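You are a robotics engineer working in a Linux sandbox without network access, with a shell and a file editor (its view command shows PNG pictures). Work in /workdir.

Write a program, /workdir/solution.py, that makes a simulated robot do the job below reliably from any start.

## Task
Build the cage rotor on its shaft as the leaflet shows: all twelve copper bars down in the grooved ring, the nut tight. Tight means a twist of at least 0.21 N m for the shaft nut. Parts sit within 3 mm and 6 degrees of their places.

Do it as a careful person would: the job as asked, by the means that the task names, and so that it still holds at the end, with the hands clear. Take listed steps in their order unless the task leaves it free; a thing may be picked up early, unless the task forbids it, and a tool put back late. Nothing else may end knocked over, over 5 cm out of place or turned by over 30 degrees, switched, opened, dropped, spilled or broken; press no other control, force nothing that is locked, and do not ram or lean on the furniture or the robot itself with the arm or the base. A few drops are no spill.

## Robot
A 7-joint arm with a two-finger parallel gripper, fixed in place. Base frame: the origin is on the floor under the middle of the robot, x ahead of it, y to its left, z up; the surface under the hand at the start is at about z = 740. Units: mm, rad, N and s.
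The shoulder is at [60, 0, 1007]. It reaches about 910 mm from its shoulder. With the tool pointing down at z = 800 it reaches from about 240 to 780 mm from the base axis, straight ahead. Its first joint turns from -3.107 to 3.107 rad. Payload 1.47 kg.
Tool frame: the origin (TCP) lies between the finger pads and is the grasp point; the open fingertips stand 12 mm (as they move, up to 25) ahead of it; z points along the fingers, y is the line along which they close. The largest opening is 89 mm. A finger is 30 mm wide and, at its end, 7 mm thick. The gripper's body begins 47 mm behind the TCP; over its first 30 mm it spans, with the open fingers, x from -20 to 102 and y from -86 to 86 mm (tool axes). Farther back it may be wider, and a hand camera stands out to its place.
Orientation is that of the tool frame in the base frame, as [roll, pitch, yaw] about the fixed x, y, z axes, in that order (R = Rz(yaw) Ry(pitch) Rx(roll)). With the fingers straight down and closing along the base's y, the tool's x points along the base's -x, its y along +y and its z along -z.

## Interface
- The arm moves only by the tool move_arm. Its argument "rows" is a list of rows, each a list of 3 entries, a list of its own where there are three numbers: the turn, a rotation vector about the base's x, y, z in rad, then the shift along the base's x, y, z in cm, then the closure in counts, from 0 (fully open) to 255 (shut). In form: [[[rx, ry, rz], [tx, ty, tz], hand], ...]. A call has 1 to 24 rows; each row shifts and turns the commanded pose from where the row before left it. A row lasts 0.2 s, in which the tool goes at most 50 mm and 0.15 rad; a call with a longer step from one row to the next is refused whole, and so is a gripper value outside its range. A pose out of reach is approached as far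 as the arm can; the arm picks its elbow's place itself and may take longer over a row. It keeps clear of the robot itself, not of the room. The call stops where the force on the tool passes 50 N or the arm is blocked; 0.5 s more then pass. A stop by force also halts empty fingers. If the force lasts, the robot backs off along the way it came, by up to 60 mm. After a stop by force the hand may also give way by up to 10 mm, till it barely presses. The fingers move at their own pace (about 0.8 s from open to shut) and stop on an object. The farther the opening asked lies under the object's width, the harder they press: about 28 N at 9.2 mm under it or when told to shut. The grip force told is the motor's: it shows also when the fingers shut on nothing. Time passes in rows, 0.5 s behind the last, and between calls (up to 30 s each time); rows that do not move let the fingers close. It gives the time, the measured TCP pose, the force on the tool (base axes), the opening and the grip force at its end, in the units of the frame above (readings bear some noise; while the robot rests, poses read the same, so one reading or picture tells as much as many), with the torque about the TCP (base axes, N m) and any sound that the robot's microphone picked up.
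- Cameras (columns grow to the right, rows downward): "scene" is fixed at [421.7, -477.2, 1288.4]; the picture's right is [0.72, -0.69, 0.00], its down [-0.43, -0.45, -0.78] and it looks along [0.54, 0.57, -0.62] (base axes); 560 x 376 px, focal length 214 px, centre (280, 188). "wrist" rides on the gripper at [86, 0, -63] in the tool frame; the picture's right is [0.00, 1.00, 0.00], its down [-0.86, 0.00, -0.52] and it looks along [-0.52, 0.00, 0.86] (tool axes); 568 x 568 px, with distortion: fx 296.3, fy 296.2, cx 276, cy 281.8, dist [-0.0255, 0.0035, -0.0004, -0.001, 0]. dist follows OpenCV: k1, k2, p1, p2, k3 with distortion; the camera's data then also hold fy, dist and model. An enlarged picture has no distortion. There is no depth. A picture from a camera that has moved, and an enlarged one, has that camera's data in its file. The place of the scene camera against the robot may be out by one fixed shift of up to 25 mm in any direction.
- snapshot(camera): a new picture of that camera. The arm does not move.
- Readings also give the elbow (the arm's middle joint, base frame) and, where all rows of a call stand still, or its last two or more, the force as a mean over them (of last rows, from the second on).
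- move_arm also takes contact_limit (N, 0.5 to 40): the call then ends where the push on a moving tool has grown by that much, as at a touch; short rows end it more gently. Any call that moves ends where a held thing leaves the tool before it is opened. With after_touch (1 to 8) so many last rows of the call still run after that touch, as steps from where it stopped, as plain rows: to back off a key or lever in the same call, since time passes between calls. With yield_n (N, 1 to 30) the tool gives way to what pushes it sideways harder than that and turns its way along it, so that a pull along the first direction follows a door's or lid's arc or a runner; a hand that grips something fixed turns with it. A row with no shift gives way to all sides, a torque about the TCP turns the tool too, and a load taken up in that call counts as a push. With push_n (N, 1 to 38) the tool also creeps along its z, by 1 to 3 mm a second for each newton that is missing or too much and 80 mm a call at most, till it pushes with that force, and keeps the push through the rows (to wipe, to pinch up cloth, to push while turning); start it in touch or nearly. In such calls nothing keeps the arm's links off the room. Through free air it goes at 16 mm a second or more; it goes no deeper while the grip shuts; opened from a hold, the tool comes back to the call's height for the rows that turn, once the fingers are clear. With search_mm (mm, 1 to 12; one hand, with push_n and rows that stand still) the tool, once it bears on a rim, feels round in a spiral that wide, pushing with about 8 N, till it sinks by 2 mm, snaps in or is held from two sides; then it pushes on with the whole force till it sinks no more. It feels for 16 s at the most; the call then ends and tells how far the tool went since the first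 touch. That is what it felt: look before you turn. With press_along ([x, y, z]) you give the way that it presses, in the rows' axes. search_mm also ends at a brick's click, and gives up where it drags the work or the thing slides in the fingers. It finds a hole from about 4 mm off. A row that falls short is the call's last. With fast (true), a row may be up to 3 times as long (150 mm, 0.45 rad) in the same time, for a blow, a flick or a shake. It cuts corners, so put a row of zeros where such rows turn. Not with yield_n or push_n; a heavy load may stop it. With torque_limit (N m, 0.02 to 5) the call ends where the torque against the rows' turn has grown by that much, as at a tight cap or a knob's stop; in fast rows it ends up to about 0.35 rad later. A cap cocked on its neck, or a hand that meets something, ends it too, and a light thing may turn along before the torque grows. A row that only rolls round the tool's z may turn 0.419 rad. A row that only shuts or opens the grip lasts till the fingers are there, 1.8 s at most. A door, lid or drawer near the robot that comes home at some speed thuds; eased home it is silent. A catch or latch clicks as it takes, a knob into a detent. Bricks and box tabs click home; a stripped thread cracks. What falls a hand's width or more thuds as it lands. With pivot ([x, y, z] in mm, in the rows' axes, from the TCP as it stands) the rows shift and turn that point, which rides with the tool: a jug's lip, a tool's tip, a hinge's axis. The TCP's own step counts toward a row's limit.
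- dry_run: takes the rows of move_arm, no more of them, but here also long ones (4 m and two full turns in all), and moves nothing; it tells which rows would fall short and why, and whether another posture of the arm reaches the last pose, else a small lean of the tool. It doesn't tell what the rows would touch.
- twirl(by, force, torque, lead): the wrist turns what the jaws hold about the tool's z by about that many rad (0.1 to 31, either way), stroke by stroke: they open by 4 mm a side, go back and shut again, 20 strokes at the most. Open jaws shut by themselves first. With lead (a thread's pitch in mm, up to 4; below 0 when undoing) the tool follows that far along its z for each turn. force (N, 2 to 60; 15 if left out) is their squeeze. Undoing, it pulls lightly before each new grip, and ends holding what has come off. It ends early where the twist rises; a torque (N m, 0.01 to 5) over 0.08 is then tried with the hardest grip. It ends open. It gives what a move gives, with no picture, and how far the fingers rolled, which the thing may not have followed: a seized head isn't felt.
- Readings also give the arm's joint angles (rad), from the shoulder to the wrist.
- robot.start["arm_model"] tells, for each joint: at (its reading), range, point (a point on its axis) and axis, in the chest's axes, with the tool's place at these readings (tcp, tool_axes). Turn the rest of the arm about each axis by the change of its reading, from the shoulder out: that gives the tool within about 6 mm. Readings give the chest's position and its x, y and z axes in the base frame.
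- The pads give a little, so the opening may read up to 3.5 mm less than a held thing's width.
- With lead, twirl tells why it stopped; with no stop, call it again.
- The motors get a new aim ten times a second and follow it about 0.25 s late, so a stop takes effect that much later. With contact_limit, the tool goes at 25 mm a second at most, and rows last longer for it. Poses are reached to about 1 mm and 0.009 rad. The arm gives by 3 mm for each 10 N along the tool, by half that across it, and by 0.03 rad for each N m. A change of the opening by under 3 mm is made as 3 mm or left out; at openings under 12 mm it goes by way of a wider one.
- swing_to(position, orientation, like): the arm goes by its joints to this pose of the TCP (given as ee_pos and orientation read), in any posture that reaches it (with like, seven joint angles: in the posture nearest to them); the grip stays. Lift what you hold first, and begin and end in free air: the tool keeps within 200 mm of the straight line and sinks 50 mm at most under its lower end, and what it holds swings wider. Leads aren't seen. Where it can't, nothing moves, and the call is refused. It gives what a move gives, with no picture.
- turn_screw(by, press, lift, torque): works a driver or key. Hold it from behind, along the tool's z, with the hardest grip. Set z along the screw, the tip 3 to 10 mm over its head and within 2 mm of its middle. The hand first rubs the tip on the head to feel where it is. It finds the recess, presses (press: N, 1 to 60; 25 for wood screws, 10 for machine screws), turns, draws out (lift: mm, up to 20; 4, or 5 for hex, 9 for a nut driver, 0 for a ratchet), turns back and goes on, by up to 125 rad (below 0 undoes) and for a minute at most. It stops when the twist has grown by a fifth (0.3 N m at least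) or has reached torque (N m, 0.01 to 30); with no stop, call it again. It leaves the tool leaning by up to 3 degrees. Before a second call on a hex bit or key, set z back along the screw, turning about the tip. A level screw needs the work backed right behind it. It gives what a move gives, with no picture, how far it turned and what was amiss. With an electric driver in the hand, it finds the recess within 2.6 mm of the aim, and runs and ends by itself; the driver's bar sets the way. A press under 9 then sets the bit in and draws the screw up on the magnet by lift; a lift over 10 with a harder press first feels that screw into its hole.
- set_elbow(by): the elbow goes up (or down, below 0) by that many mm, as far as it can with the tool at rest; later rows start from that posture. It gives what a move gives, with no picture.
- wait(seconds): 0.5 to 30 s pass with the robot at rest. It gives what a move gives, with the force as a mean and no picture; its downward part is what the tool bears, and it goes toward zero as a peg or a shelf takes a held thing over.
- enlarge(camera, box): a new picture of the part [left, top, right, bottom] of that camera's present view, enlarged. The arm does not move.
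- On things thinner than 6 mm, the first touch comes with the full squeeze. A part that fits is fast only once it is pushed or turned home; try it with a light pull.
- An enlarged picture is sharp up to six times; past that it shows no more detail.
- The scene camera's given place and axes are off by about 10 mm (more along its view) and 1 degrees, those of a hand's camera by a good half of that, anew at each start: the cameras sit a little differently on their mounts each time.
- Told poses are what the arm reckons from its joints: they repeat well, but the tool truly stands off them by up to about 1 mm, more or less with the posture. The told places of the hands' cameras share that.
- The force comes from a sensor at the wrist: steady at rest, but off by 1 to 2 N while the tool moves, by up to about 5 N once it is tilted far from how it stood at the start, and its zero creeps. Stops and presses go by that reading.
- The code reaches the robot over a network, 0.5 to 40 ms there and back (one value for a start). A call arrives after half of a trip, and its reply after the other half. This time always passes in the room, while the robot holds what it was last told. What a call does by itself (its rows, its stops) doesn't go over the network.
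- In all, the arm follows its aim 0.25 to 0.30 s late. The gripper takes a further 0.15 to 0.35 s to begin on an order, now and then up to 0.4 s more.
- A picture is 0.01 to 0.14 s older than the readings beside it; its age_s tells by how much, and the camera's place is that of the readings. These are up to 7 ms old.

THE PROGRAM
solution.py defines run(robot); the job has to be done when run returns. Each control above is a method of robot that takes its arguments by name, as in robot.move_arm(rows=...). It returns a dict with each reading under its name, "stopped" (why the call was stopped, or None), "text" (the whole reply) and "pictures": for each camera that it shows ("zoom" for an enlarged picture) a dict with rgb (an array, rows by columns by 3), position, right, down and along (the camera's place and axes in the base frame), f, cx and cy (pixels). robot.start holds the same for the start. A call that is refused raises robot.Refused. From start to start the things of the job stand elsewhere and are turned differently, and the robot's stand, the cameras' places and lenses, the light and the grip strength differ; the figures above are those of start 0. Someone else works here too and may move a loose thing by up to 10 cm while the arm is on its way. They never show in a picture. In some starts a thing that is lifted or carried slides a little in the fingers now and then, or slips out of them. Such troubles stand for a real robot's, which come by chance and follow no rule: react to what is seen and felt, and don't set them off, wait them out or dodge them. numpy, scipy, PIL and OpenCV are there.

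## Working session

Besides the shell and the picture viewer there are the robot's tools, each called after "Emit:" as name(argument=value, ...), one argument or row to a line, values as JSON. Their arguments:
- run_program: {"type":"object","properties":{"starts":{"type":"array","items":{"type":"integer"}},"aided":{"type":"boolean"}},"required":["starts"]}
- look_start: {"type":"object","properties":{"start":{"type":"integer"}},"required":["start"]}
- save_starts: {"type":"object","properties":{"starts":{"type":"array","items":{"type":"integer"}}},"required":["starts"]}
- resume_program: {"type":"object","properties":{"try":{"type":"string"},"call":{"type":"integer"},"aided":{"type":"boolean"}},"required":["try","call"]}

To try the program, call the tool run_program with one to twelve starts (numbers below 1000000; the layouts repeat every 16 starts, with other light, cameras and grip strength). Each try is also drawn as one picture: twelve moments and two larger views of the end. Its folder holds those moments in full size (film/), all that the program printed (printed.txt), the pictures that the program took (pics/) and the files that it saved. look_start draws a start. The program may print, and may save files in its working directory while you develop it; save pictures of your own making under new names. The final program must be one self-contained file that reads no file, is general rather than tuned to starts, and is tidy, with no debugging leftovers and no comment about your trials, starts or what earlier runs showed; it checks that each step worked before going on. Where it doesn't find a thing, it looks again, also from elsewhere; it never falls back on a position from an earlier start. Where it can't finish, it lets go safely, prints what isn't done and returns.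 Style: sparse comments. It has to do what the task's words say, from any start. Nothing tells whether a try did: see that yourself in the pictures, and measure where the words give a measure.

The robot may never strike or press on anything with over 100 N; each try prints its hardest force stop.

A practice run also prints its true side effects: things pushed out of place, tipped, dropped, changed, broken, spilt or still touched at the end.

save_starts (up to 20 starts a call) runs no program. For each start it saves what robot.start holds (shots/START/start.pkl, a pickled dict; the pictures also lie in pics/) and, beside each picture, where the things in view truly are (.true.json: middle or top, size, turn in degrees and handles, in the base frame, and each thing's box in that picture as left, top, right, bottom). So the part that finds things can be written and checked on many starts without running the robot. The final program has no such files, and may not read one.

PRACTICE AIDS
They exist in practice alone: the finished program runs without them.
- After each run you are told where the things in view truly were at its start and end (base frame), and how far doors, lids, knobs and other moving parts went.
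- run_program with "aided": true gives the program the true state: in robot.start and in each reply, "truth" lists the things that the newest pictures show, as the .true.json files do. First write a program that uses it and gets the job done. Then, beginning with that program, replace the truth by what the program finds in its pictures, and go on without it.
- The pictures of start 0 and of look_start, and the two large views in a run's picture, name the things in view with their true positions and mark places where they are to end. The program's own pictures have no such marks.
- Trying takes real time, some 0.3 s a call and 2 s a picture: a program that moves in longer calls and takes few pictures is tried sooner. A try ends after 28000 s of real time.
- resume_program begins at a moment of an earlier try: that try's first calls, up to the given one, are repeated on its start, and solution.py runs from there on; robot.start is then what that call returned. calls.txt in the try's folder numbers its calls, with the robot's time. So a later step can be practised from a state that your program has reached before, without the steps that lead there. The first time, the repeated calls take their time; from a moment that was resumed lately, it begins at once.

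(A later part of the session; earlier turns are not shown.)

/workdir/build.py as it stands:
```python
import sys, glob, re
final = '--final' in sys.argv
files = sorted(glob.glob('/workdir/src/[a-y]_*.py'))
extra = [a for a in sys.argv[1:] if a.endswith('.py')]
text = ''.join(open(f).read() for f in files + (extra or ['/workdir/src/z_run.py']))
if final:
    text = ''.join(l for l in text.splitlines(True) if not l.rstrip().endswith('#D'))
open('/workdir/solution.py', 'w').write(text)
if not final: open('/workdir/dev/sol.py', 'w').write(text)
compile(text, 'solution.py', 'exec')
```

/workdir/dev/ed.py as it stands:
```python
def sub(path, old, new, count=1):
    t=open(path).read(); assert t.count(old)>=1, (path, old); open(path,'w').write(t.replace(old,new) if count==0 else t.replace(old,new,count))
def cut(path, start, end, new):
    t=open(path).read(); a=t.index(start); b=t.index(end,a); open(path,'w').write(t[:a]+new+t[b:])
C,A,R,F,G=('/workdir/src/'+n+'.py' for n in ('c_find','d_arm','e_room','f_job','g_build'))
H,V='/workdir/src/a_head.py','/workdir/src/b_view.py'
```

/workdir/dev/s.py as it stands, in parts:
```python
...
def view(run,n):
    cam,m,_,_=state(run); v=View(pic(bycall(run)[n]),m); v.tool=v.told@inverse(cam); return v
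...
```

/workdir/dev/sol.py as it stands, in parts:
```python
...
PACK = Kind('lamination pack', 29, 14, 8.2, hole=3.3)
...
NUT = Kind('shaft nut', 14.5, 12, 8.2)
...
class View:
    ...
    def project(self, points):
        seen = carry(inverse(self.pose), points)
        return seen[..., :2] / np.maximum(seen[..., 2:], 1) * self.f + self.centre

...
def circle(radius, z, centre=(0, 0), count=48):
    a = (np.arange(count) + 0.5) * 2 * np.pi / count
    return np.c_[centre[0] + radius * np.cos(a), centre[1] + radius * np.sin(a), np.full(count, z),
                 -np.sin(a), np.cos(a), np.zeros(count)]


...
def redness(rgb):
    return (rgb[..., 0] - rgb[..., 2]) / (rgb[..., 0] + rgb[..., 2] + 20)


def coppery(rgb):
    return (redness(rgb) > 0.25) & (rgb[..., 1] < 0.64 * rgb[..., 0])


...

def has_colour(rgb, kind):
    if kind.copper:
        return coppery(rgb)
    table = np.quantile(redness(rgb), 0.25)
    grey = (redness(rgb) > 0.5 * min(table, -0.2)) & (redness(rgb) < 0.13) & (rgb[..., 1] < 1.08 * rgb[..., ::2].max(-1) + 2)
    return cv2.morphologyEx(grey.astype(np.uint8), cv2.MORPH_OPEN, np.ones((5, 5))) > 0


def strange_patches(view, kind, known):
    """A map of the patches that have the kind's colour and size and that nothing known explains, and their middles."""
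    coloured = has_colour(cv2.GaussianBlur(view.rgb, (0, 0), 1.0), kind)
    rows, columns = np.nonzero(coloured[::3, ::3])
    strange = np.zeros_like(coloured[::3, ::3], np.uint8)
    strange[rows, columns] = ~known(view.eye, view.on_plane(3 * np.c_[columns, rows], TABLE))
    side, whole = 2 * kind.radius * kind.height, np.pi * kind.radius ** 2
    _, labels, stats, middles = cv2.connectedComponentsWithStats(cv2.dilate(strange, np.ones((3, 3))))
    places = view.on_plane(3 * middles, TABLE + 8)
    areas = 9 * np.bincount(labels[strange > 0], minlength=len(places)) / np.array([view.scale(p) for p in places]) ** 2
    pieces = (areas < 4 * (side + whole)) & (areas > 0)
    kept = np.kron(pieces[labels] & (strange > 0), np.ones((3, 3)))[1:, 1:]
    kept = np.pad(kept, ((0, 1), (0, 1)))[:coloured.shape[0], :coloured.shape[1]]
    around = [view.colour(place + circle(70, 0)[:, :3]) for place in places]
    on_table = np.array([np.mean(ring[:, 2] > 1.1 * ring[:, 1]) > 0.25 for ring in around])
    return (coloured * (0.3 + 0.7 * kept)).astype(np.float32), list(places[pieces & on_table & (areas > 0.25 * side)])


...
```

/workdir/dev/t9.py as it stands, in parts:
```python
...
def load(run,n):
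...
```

View /workdir/v/a.png

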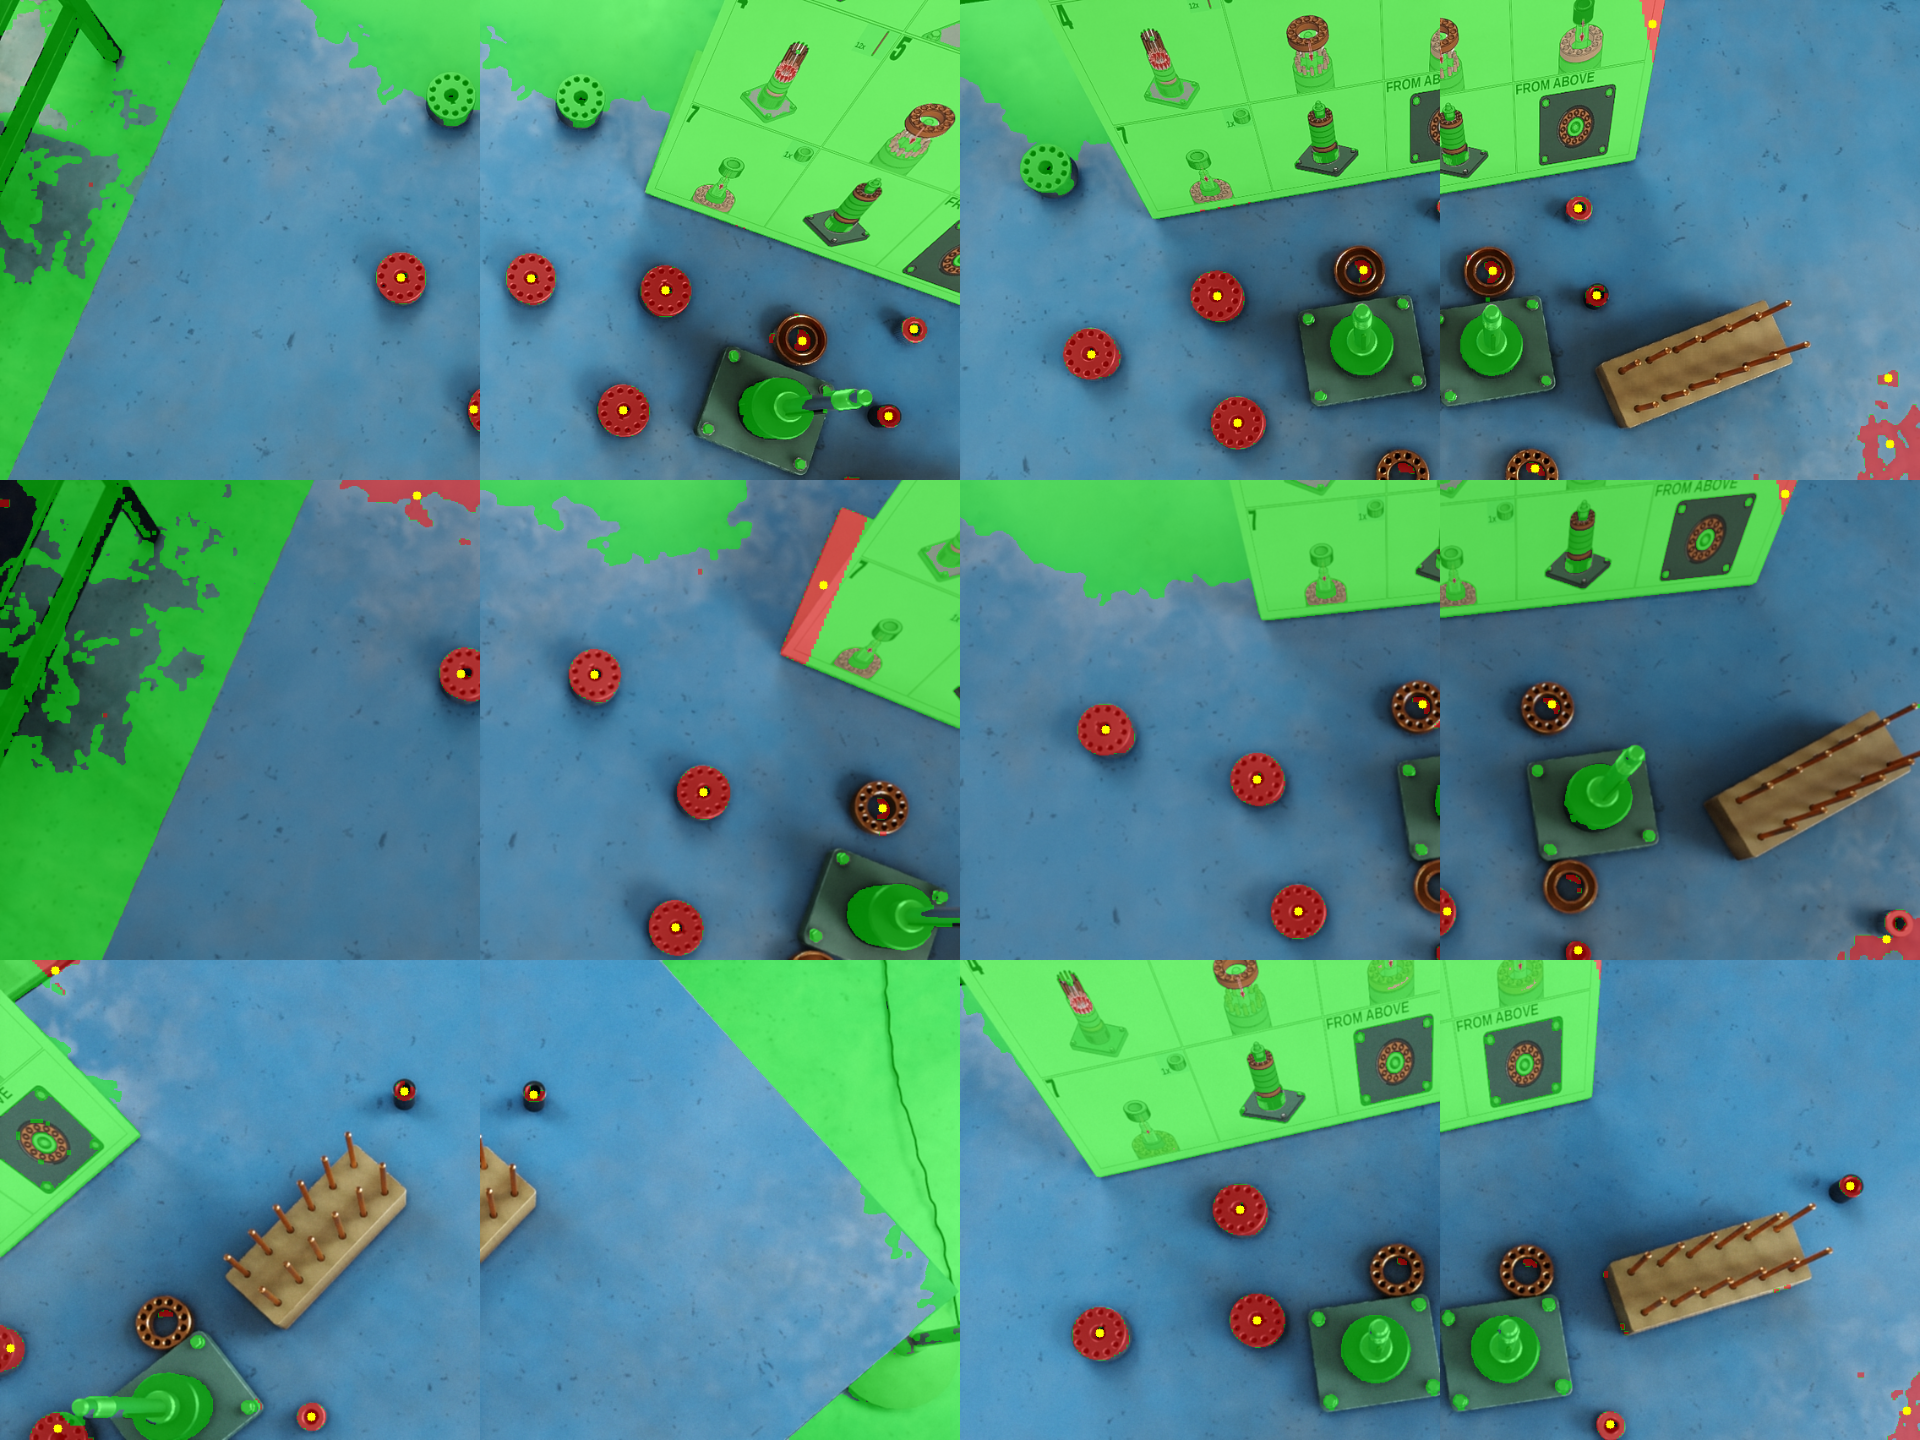

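```bash
cd /workdir/dev && python3 - <<'E'
from ed import *
cut(C,"def has_colour","def strange_patches",'''def has_colour(rgb, kind):
    """Steel is told from the blue table, the green plate and the wooden rack by being grey or dark."""
    if kind.copper:
        return coppery(rgb)
    hue, (red, green, blue) = redness(rgb), rgb.transpose(2, 0, 1)
    table = np.median(rgb[hue <= np.median(hue)], axis=0)
    grey = (hue > 0.5 * min(redness(table), -0.2)) & (hue < 0.13) & (green < 1.08 * np.maximum(red, blue) + 2)
    grey &= (green < 1.15 * table[1]) | (kind is NUT)
    grey |= rgb.max(2) < 0.22 * table[2]
    return cv2.morphologyEx(grey.astype(np.uint8), cv2.MORPH_OPEN, np.ones((5, 5))) > 0


''')
E
cd .. && python3 build.py dev/t8.py && cd dev && python3 - <<'E'
from t9 import *
ims=[]
for run in ('011_start4','011_start10','011_start13'):
    n=sorted(int(f[:-4].split('_')[-1]) for f in glob.glob(f'/workdir/runs/{run}/state_*.pkl'))[1]
    job=load(run,n); b=job.bench; b.loose=[]
    for k in (3,4,7,8):
        v=view(run,k); m,pl=strange_patches(v,PACK,b.explains)
        im=v.rgb[...,::-1].copy(); im[m>0.9]=im[m>0.9]*0.5+[0,0,127]; im[(m>0)&(m<0.9)]=im[(m>0)&(m<0.9)]*0.5+[0,127,0]
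        im=np.ascontiguousarray(im).astype(np.uint8)
        for p in pl: cv2.circle(im,tuple(int(x) for x in v.project(p)),5,(0,255,255),-1)
        ims.append(cv2.resize(im,(300,300)))
cv2.imwrite('../v/a.png',np.vstack([np.hstack(ims[i:i+4]) for i in (0,4,8)]))
E
```

```text
(no output)
```

View /workdir/v/a.png

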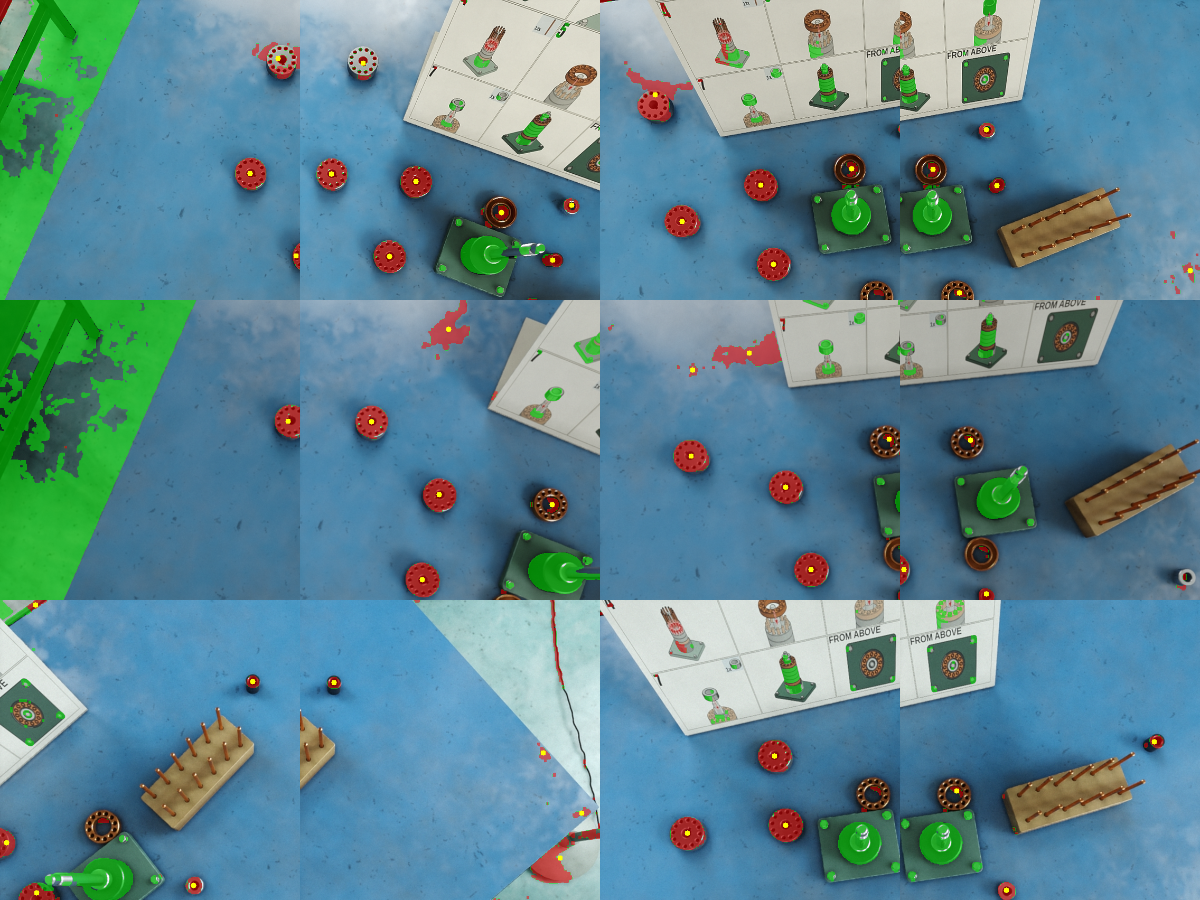

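Emit:
run_program(
  starts=[0,2,5,1,4,6],
  aided=true,
)

```text
start 0: the program crashed; ended at 2023 s after 940 calls; force stops 0; side effects: cage bar6 is still touched; cage nut is still touched; picture: runs/013_start0/film.png
truly, at the start (base frame, mm): grooved end ring middle [659.0, 48.0, 745.0], turned -156.0 degrees; lamination pack middle [847.0, 275.0, 747.0], turned -41.0 degrees; lamination pack middle [567.0, 151.0, 747.0], turned -30.0 degrees; lamination pack middle [698.0, 235.0, 747.0], turned -113.0 degrees; lamination pack middle [837.0, -74.0, 747.0], turned 176.0 degrees; copper bar middle [603.0, -218.0, 783.0], turned -82.0 degrees; copper bar middle [608.0, -249.0, 783.0], turned -82.0 degrees; copper bar middle [612.0, -281.0, 783.0], turned -82.0 degrees; copper bar middle [616.0, -313.0, 783.0], turned -82.0 degrees; copper bar middle [621.0, -345.0, 783.0], turned -82.0 degrees; copper bar middle [625.0, -376.0, 783.0], turned -82.0 degrees; copper bar middle [647.0, -212.0, 783.0], turned -82.0 degrees; copper bar middle [651.0, -244.0, 783.0], turned -82.0 degrees; copper bar middle [656.0, -275.0, 783.0], turned -82.0 degrees; copper bar middle [660.0, -307.0, 783.0], turned -82.0 degrees; copper bar middle [664.0, -339.0, 783.0], turned -82.0 degrees
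truly, at the end (base frame, mm): grooved end ring middle [659.0, 48.0, 745.0], turned -156.0 degrees; lamination pack middle [847.0, 275.0, 747.0], turned -41.0 degrees; lamination pack middle [522.0, 56.0, 747.0], turned 99.0 degrees; lamination pack middle [698.0, 235.0, 747.0], turned -113.0 degrees; lamination pack middle [837.0, -74.0, 747.0], turned 176.0 degrees; copper bar middle [600.0, -220.0, 783.0], turned -77.0 degrees; copper bar middle [604.0, -251.0, 783.0], turned -82.0 degrees; copper bar middle [609.0, -283.0, 783.0], turned -82.0 degrees; copper bar middle [613.0, -315.0, 783.0], turned -82.0 degrees; copper bar middle [618.0, -346.0, 783.0], turned -82.0 degrees; copper bar middle [622.0, -378.0, 783.0], turned -82.0 degrees; copper bar middle [649.0, -246.0, 783.0], turned -90.0 degrees; copper bar middle [653.0, -277.0, 783.0], turned -72.0 degrees; copper bar middle [657.0, -309.0, 783.0], turned -82.0 degrees; copper bar middle [661.0, -340.0, 783.0], turned -82.0 degrees; copper bar middle [666.0, -372.0, 783.0], turned -82.0 degrees
ooking again
the spacer collar is not in the hand; looking again
the spacer collar is not in the hand; looking again
failed spacer collar too many
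DROPPED drilled ring at [ 687. -274.  770.] from [ 6.8684e+02 -2.7421e+02  8.5390e+02 -4.1000e-01 -0.0000e+00 -0.0000e+00]; looking again
something is in the way of the drilled ring; looking again
something is in the way of the drilled ring; looking again
something is in the way of the drilled ring; looking again
recovered drilled ring
DROPPED lamination pack at [684. -15. 740.] from [ 6.8382e+02 -1.4710e+01  8.8693e+02 -2.0000e-02 -0.0000e+00 -0.0000e+00]; looking again
recovered lamination pack
the shaft nut is not where it was; looking again
DROPPED shaft nut at [ 611. -221.  770.] from [ 6.1011e+02 -2.2018e+02  8.5503e+02 -3.8000e-01 -0.0000e+00 -0.0000e+00]; looking again
the shaft nut is not in the hand; looking again
Traceback (most recent call last):
  File "solution.py", line 1948, in run
    (bars if rng.integers(2) else rings)(job, rng)
    ~~~~~~~~~~~~~~~~~~~~~~~~~~~~~~~~~~~~^^^^^^^^^^
  File "solution.py", line 1872, in rings
    job.take(kind, count)
    ~~~~~~~~^^^^^^^^^^^^^
  File "solution.py", line 1407, in take
    self.find(kind, count)
    ~~~~~~~~~^^^^^^^^^^^^^
  File "solution.py", line 1276, in find
    self.hunt(kind, count, views)
    ~~~~~~~~~^^^^^^^^^^^^^^^^^^^^
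  File "solution.py", line 1261, in hunt
    sights = [self.sight(place, aside) for aside in ((-90, 130, 240), (60, 0, 260), (-90, -130, 240))]
              ~~~~~~~~~~^^^^^^^^^^^^^^
  File "solution.py", line 1248, in sight
    self.travel(q)
    ~~~~~~~~~~~^^^
  File "solution.py", line 1154, in travel
    self.unwind()
    ~~~~~~~~~~~^^
  File "solution.py", line 1162, in unwind
    self.arm.home()
    ~~~~~~~~~~~~~^^
  File "solution.py", line 913, in home
    self.settle(self.robot.swing_to(position=HOME[:3].tolist(), orientation=angles.tolist(), like=HOME_JOINTS))
                ~~~~~~~~~~~~~~~~~~~^^^^^^^^^^^^^^^^^^^^^^^^^^^^^^^^^^^^^^^^^^^^^^^^^^^^^^^^^^^^^^^^^^^^^^^^^^^
Refused: it found no way there; nothing moved

start 2: the program crashed; ended at 428 s after 209 calls; force stops 0; side effects: cage collar is still touched; picture: runs/013_start2/film.png
truly, at the start (base frame, mm): grooved end ring middle [746.0, 156.0, 745.0], turned 16.0 degrees; lamination pack middle [733.0, -69.0, 747.0], turned 97.0 degrees; lamination pack middle [547.0, 320.0, 747.0], turned 122.0 degrees; lamination pack middle [680.0, 36.0, 747.0], turned 13.0 degrees; lamination pack middle [800.0, 279.0, 747.0], turned -119.0 degrees; copper bar middle [590.0, -165.0, 783.0], turned -100.0 degrees; copper bar middle [584.0, -196.0, 783.0], turned -100.0 degrees; copper bar middle [578.0, -228.0, 783.0], turned -100.0 degrees; copper bar middle [572.0, -259.0, 783.0], turned -100.0 degrees; copper bar middle [567.0, -291.0, 783.0], turned -100.0 degrees; copper bar middle [561.0, -322.0, 783.0], turned -100.0 degrees; copper bar middle [633.0, -173.0, 783.0], turned -100.0 degrees; copper bar middle [627.0, -204.0, 783.0], turned -100.0 degrees; copper bar middle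 [622.0, -236.0, 783.0], turned -100.0 degrees; copper bar middle [616.0, -267.0, 783.0], turned -100.0 degrees; copper bar middle [610.0, -299.0, 783.0], turned -100.0 degrees
truly, at the end (base frame, mm): grooved end ring middle [746.0, 156.0, 745.0], turned 16.0 degrees; lamination pack middle [616.0, 101.0, 747.0], turned 137.0 degrees; lamination pack middle [638.0, -81.0, 756.0], turned 67.0 degrees; lamination pack middle [759.0, 54.0, 747.0], turned 14.0 degrees; lamination pack middle [800.0, 279.0, 747.0], turned -119.0 degrees; copper bar middle [578.0, -228.0, 783.0], turned -100.0 degrees; copper bar middle [572.0, -259.0, 783.0], turned -100.0 degrees; copper bar middle [567.0, -291.0, 783.0], turned -100.0 degrees; copper bar middle [561.0, -322.0, 783.0], turned -100.0 degrees; drilled end ring middle [444.0, -90.0, 745.0], turned 99.0 degrees; spacer collar middle [426.0, -284.0, 778.0], turned 87.0 degrees; shaft nut middle [500.0, -184.0, 746.0], turned -160.0 degrees; bar holder middle [597.0, -248.0, 755.0], turned -100.0 degrees
DROPPED lamination pack at [637. -77. 740.] from [ 6.3622e+02 -7.7360e+01  8.2137e+02 -1.3000e-01 -0.0000e+00 -0.0000e+00]; looking again
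the lamination pack is not where it was; looking again
recovered lamination pack
DROPPED spacer collar at [ 602. -207.  770.] from [ 6.0216e+02 -2.0724e+02  8.5564e+02 -3.7000e-01 -0.0000e+00 -0.0000e+00]; looking again
Traceback (most recent call last):
  File "solution.py", line 1948, in run
    (bars if rng.integers(2) else rings)(job, rng)
    ~~~~~~~~~~~~~~~~~~~~~~~~~~~~~~~~~~~~^^^^^^^^^^
  File "solution.py", line 1874, in rings
    else: job.set_down()
          ~~~~~~~~~~~~^^
  File "solution.py", line 1452, in set_down
    self.look_in_hand()
    ~~~~~~~~~~~~~~~~~^^
  File "solution.py", line 1308, in look_in_hand
    seen = fit_held_bar(view, self.held.pose) if kind is BAR else fit_held_ring(view, kind, self.held.pose)
                                                                  ~~~~~~~~~~~~~^^^^^^^^^^^^^^^^^^^^^^^^^^^^
  File "solution.py", line 539, in fit_held_ring
    pose = refine(view, shape, pose, sorted({*usual, *more}), start, axes)
  File "solution.py", line 386, in refine
    points, tangents = placed(np.vstack(curves_at(view, shape, pose)), pose)
                              ~~~~~~~~~^^^^^^^^^^^^^^^^^^^^^^^^^^^^^^
ValueError: need at least one array to concatenate

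start 5: the program ran to its end; ended at 1500 s after 762 calls; force stops 0; side effects: none; picture: runs/013_start5/film.png
truly, at the start (base frame, mm): grooved end ring middle [420.0, -259.0, 745.0], turned -128.0 degrees; lamination pack middle [589.0, -49.0, 747.0], turned 86.0 degrees; lamination pack middle [395.0, 121.0, 747.0], turned 35.0 degrees; lamination pack middle [692.0, -275.0, 747.0], turned 98.0 degrees; lamination pack middle [692.0, -39.0, 747.0], turned -89.0 degrees; copper bar middle [539.0, -314.0, 783.0], turned -82.0 degrees; copper bar middle [543.0, -345.0, 783.0], turned -82.0 degrees; copper bar middle [548.0, -377.0, 783.0], turned -82.0 degrees; copper bar middle [552.0, -409.0, 783.0], turned -82.0 degrees; copper bar middle [557.0, -440.0, 783.0], turned -82.0 degrees; copper bar middle [561.0, -472.0, 783.0], turned -82.0 degrees; copper bar middle [582.0, -307.0, 783.0], turned -82.0 degrees; copper bar middle [587.0, -339.0, 783.0], turned -82.0 degrees; copper bar middle [591.0, -371.0, 783.0], turned -82.0 degrees; copper bar middle [596.0, -402.0, 783.0], turned -82.0 degrees; copper bar middle [600.0, -434.0, 783.0], turned -82.0 degrees
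truly, at the end (base frame, mm): grooved end ring middle [500.0, 1.0, 745.0], turned -78.0 degrees; lamination pack middle [695.0, 77.0, 747.0], turned -177.0 degrees; lamination pack middle [591.0, 98.0, 747.0], turned 8.0 degrees; lamination pack middle [692.0, -275.0, 747.0], turned 98.0 degrees; lamination pack middle [692.0, -39.0, 747.0], turned -89.0 degrees; drilled end ring middle [443.0, -482.0, 745.0], turned -46.0 degrees; spacer collar middle [443.0, -481.0, 748.0], turned -13.0 degrees; shaft nut middle [403.0, -383.0, 746.0], turned -51.0 degrees; leaflet middle [943.0, -191.0, 873.0], turned -89.0 degrees
DROPPED lamination pack at [ 643. -154.  740.] from [ 6.4230e+02 -1.5434e+02  8.0629e+02 -2.6000e-01 -0.0000e+00 -0.0000e+00]; looking again
recovered lamination pack
DROPPED spacer collar at [ 572. -388.  770.] from [ 5.7297e+02 -3.8882e+02  8.5525e+02 -6.5000e-01 -0.0000e+00 -0.0000e+00]; looking again
the spacer collar is not in the hand; looking again
recovered spacer collar
DROPPED drilled ring at [ 638. -215.  740.] from [ 6.3659e+02 -2.1475e+02  8.2027e+02 -3.6000e-01 -0.0000e+00 -0.0000e+00]; looking again
the drilled ring is not where it was; looking again
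recovered drilled ring
DROPPED lamination pack at [ 515. -145.  740.] from [ 5.1602e+02 -1.4500e+02  8.5023e+02 -3.1000e-01 -0.0000e+00 -0.0000e+00]; looking again
recovered lamination pack
DROPPED shaft nut at [ 543. -481.  770.] from [ 5.4277e+02 -4.8039e+02  8.5583e+02 -7.8000e-01 -0.0000e+00 -0.0000e+00]; looking again
recovered shaft nut
DROPPED grooved ring at [718. -52. 747.] from [ 7.1539e+02 -5.1460e+01  8.1262e+02 -8.0000e-02 -5.0000e-02 -6.3000e-01]; looking again
the grooved ring is not where it was; looking again
recovered grooved ring
DROPPED lamination pack at [618. 105. 747.] from [ 6.1807e+02  1.0509e+02  8.0610e+02  1.9000e-01  0.0000e+00 -0.0000e+00]; looking again
the lamination pack is not in the hand; looking again
the lamination pack is not in the hand; looking again
the lamination pack is not in the hand; looking again
the lamination pack is not in the hand; looking again
the lamination pack is not in the hand; looking again
failed lamination pack too many
the spacer collar is not in the hand; looking again
the spacer collar is not in the hand; looking again
the spacer collar is not in the hand; looking again
the spacer collar is not in the hand; looking again
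the spacer collar is not in the hand; looking again
failed spacer collar too many
DROPPED lamination pack at [700.  -0. 747.] from [ 7.0013e+02 -3.2000e-01  8.0659e+02 -0.0000e+00 -0.0000e+00 -0.0000e+00]; looking again
recovered lamination pack

start 1: the program ran to its end; ended at 1364 s after 761 calls; force stops 0; side effects: none; picture: runs/013_start1/film.png
truly, at the start (base frame, mm): grooved end ring middle [720.0, -151.0, 745.0], turned -46.0 degrees; lamination pack middle [637.0, 152.0, 747.0], turned -76.0 degrees; lamination pack middle [639.0, -32.0, 747.0], turned 33.0 degrees; lamination pack middle [503.0, -26.0, 747.0], turned -84.0 degrees; lamination pack middle [729.0, 243.0, 747.0], turned 98.0 degrees; copper bar middle [597.0, -255.0, 783.0], turned -122.0 degrees; copper bar middle [580.0, -282.0, 783.0], turned -122.0 degrees; copper bar middle [563.0, -309.0, 783.0], turned -122.0 degrees; copper bar middle [546.0, -336.0, 783.0], turned -122.0 degrees; copper bar middle [634.0, -278.0, 783.0], turned -122.0 degrees; copper bar middle [617.0, -305.0, 783.0], turned -122.0 degrees; copper bar middle [600.0, -332.0, 783.0], turned -122.0 degrees; copper bar middle [583.0, -360.0, 783.0], turned -122.0 degrees; drilled end ring middle [507.0, 106.0, 745.0], turned 164.0 degrees; spacer collar middle [677.0, -484.0, 748.0], turned -172.0 degrees; shaft nut middle [696.0, -236.0, 746.0], turned -70.0 degrees
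truly, at the end (base frame, mm): grooved end ring middle [625.0, -130.0, 789.0], turned -86.0 degrees; lamination pack middle [625.0, -130.0, 829.0], turned -90.0 degrees; lamination pack middle [625.0, -130.0, 815.0], turned -90.0 degrees; lamination pack middle [625.0, -130.0, 801.0], turned -90.0 degrees; lamination pack middle [625.0, -130.0, 843.0], turned -90.0 degrees; copper bar middle [636.0, -150.0, 825.0], turned -114.0 degrees; copper bar middle [613.0, -150.0, 825.0], turned -133.0 degrees; copper bar middle [625.0, -153.0, 825.0], turned -52.0 degrees; copper bar middle [644.0, -141.0, 825.0], turned -102.0 degrees; copper bar middle [644.0, -119.0, 825.0], turned -128.0 degrees; copper bar middle [648.0, -130.0, 825.0], turned -93.0 degrees; copper bar middle [614.0, -110.0, 825.0], turned 157.0 degrees; copper bar middle [637.0, -111.0, 825.0], turned -132.0 degrees; copper bar middle [625.0, -108.0, 825.0], turned -124.0 degrees; drilled end ring middle [625.0, -130.0, 855.0], turned 150.0 degrees; spacer collar middle [625.0, -130.0, 858.0], turned -145.0 degrees
DROPPED copper bar at [ 541. -275.  770.] from [ 5.4203e+02 -2.7771e+02  9.1720e+02 -1.1300e+00 -9.0000e-02 -4.0000e-02]; looking again
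dev drop; looking again
DROPPED copper bar at [ 427. -285.  740.] from [ 4.2585e+02 -2.8622e+02  9.1742e+02 -2.5000e+00 -7.0000e-02  1.0000e-01]; looking again
dev drop; looking again
DROPPED copper bar at [ 557. -323.  770.] from [ 5.5687e+02 -3.2596e+02  9.1736e+02 -1.5700e+00 -1.3000e-01 -0.0000e+00]; looking again
dev drop; looking again
DROPPED copper bar at [ 621. -277.  770.] from [ 6.2118e+02 -2.7723e+02  9.1691e+02 -2.4000e-01 -5.0000e-02 -1.9000e-01]; looking again
dev drop; looking again
DROPPED copper bar at [ 601. -266.  770.] from [ 6.0234e+02 -2.6485e+02  9.1767e+02  5.9000e-01  6.0000e-02 -9.0000e-02]; looking again
dev drop; looking again
the copper bar is not in the hand; looking again
built

start 4: the program ran to its end; ended at 1619 s after 991 calls; force stops 0; side effects: none; picture: runs/013_start4/film.png
truly, at the start (base frame, mm): grooved end ring middle [667.0, -93.0, 745.0], turned 140.0 degrees; lamination pack middle [516.0, 69.0, 747.0], turned -89.0 degrees; lamination pack middle [662.0, 72.0, 747.0], turned 124.0 degrees; lamination pack middle [842.0, 245.0, 747.0], turned -57.0 degrees; lamination pack middle [619.0, 220.0, 747.0], turned -12.0 degrees; copper bar middle [482.0, -224.0, 783.0], turned -78.0 degrees; copper bar middle [489.0, -256.0, 783.0], turned -78.0 degrees; copper bar middle [496.0, -287.0, 783.0], turned -78.0 degrees; copper bar middle [503.0, -318.0, 783.0], turned -78.0 degrees; copper bar middle [509.0, -349.0, 783.0], turned -78.0 degrees; copper bar middle [516.0, -381.0, 783.0], turned -78.0 degrees; copper bar middle [525.0, -215.0, 783.0], turned -78.0 degrees; copper bar middle [532.0, -246.0, 783.0], turned -78.0 degrees; copper bar middle [539.0, -278.0, 783.0], turned -78.0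 degrees; copper bar middle [546.0, -309.0, 783.0], turned -78.0 degrees; copper bar middle [552.0, -340.0, 783.0], turned -78.0 degrees
truly, at the end (base frame, mm): grooved end ring middle [575.0, -81.0, 789.0], turned -99.0 degrees; lamination pack middle [575.0, -80.0, 801.0], turned -89.0 degrees; lamination pack middle [575.0, -80.0, 829.0], turned -91.0 degrees; lamination pack middle [575.0, -80.0, 843.0], turned -91.0 degrees; lamination pack middle [575.0, -80.0, 815.0], turned -91.0 degrees; copper bar middle [553.0, -80.0, 825.0], turned -79.0 degrees; copper bar middle [556.0, -91.0, 825.0], turned 20.0 degrees; copper bar middle [564.0, -100.0, 825.0], turned -113.0 degrees; copper bar middle [586.0, -100.0, 825.0], turned -72.0 degrees; copper bar middle [597.0, -80.0, 825.0], turned -79.0 degrees; copper bar middle [587.0, -61.0, 825.0], turned -65.0 degrees; copper bar middle [540.0, -98.0, 755.0], turned -155.0 degrees; copper bar middle [575.0, -103.0, 825.0], turned -142.0 degrees; copper bar middle [594.0, -91.0, 825.0], turned -87.0 degrees; copper bar middle [594.0, -69.0, 825.0], turned -161.0 degrees; copper bar middle [489.0, -192.0, 743.0], turned -67.0 degrees
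the lamination pack is not in the hand; looking again
DROPPED copper bar at [ 582. -225.  770.] from [ 5.8326e+02 -2.2992e+02  9.1718e+02 -1.3800e+00 -5.0000e-02 -1.0000e-02]; looking again
dev drop; looking again
the copper bar is not in the hand; looking again
DROPPED copper bar at [ 537. -371.  770.] from [ 5.4030e+02 -3.6833e+02  9.1703e+02  6.6000e-01  4.0000e-02 -5.0000e-02]; looking again
dev drop; looking again
DROPPED copper bar at [ 527. -177.    0.] from [ 5.2874e+02 -1.7634e+02  9.1692e+02  3.3000e-01  5.0000e-02 -1.4000e-01]; looking again
dev drop; looking again
something is in the way of the copper bar; looking again
there is no way to take the copper bar; looking again
there is no way to take the copper bar; looking again
something is in the way of the copper bar; looking again
there is no way to take the copper bar; looking again
there is no way to take the copper bar; looking again
there is no way to take the copper bar; looking again
there is no way to take the copper bar; looking again
there is no way to take the copper bar; looking again
there is no way to take the copper bar; looking again
there is no way to take the copper bar; looking again
failed bar 11 a bar could not be put in

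start 6: the program ran to its end; ended at 1338 s after 749 calls; force stops 0; side effects: none; picture: runs/013_start6/film.png
truly, at the start (base frame, mm): grooved end ring middle [563.0, 268.0, 745.0], turned -24.0 degrees; lamination pack middle [358.0, 240.0, 747.0], turned 143.0 degrees; lamination pack middle [393.0, 350.0, 747.0], turned -165.0 degrees; lamination pack middle [699.0, -7.0, 747.0], turned 120.0 degrees; lamination pack middle [518.0, 64.0, 747.0], turned -102.0 degrees; copper bar middle [550.0, -154.0, 783.0], turned -63.0 degrees; copper bar middle [565.0, -183.0, 783.0], turned -63.0 degrees; copper bar middle [579.0, -211.0, 783.0], turned -63.0 degrees; copper bar middle [593.0, -240.0, 783.0], turned -63.0 degrees; copper bar middle [608.0, -269.0, 783.0], turned -63.0 degrees; copper bar middle [622.0, -297.0, 783.0], turned -63.0 degrees; copper bar middle [590.0, -134.0, 783.0], turned -63.0 degrees; copper bar middle [604.0, -163.0, 783.0], turned -63.0 degrees; copper bar middle [618.0, -192.0, 783.0], turned -63.0 degrees; copper bar middle [633.0, -220.0, 783.0], turned -63.0 degrees; copper bar middle [647.0, -249.0, 783.0], turned -63.0 degrees
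truly, at the end (base frame, mm): grooved end ring middle [575.0, -31.0, 789.0], turned -56.0 degrees; lamination pack middle [575.0, -30.0, 801.0], turned -89.0 degrees; lamination pack middle [575.0, -30.0, 829.0], turned -88.0 degrees; lamination pack middle [575.0, -30.0, 843.0], turned -88.0 degrees; lamination pack middle [575.0, -30.0, 815.0], turned -88.0 degrees; copper bar middle [595.0, -41.0, 825.0], turned 81.0 degrees; copper bar middle [587.0, -49.0, 825.0], turned -70.0 degrees; copper bar middle [598.0, -29.0, 825.0], turned -78.0 degrees; copper bar middle [586.0, -10.0, 825.0], turned -63.0 degrees; copper bar middle [564.0, -50.0, 825.0], turned -41.0 degrees; copper bar middle [576.0, -53.0, 825.0], turned -81.0 degrees; copper bar middle [594.0, -18.0, 825.0], turned 15.0 degrees; copper bar middle [574.0, -7.0, 825.0], turned 104.0 degrees; copper bar middle [563.0, -11.0, 825.0], turned 142.0 degrees; drilled end ring middle [575.0, -30.0, 855.0], turned 152.0 degrees; spacer collar middle [575.0, -30.0, 858.0], turned -169.0 degrees
DROPPED copper bar at [ 563. -264.  770.] from [ 5.6401e+02 -2.6558e+02  9.1736e+02 -1.0200e+00 -1.1000e-01 -7.0000e-02]; looking again
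dev drop; looking again
DROPPED copper bar at [ 464. -277.  740.] from [ 4.6746e+02 -2.7590e+02  9.1642e+02  2.5000e-01  2.0000e-02 -9.0000e-02]; looking again
dev drop; looking again
DROPPED copper bar at [ 464. -277.  740.] from [ 4.6494e+02 -2.7882e+02  9.1816e+02 -1.3300e+00 -1.3000e-01 -3.0000e-02]; looking again
dev drop; looking again
DROPPED copper bar at [ 464. -277.  740.] from [ 4.6443e+02 -2.7804e+02  9.1753e+02 -1.5600e+00 -1.3000e-01 -0.0000e+00]; looking again
dev drop; looking again
DROPPED copper bar at [ 616. -197.  770.] from [ 6.1787e+02 -1.9284e+02  9.1658e+02  1.0300e+00  5.0000e-02 -3.0000e-02]; looking again
dev drop; looking again
DROPPED copper bar at [ 664. -214.  770.] from [ 6.6617e+02 -2.1173e+02  9.1698e+02  9.6000e-01  1.0000e-01 -7.0000e-02]; looking again
dev drop; looking again
built
```

```bash
cd /workdir; wc -l src/*.py; ls runs | tail -30
```

```text
  149 src/a_head.py
  104 src/b_view.py
  548 src/c_find.py
  141 src/d_arm.py
  135 src/e_room.py
  467 src/f_job.py
  280 src/g_build.py
    2 src/z_run.py
 1826 total
005_start0
005_start12
005_start4
005_start9
006_start0
007_start0
008_start0
009_start0
010_start1
010_start11
010_start2
011_start10
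011_start12
011_start13
011_start14
011_start15
011_start3
011_start4
011_start5
011_start6
011_start7
011_start8
011_start9
012_start8
013_start0
013_start1
013_start2
013_start4
013_start5
013_start6
```

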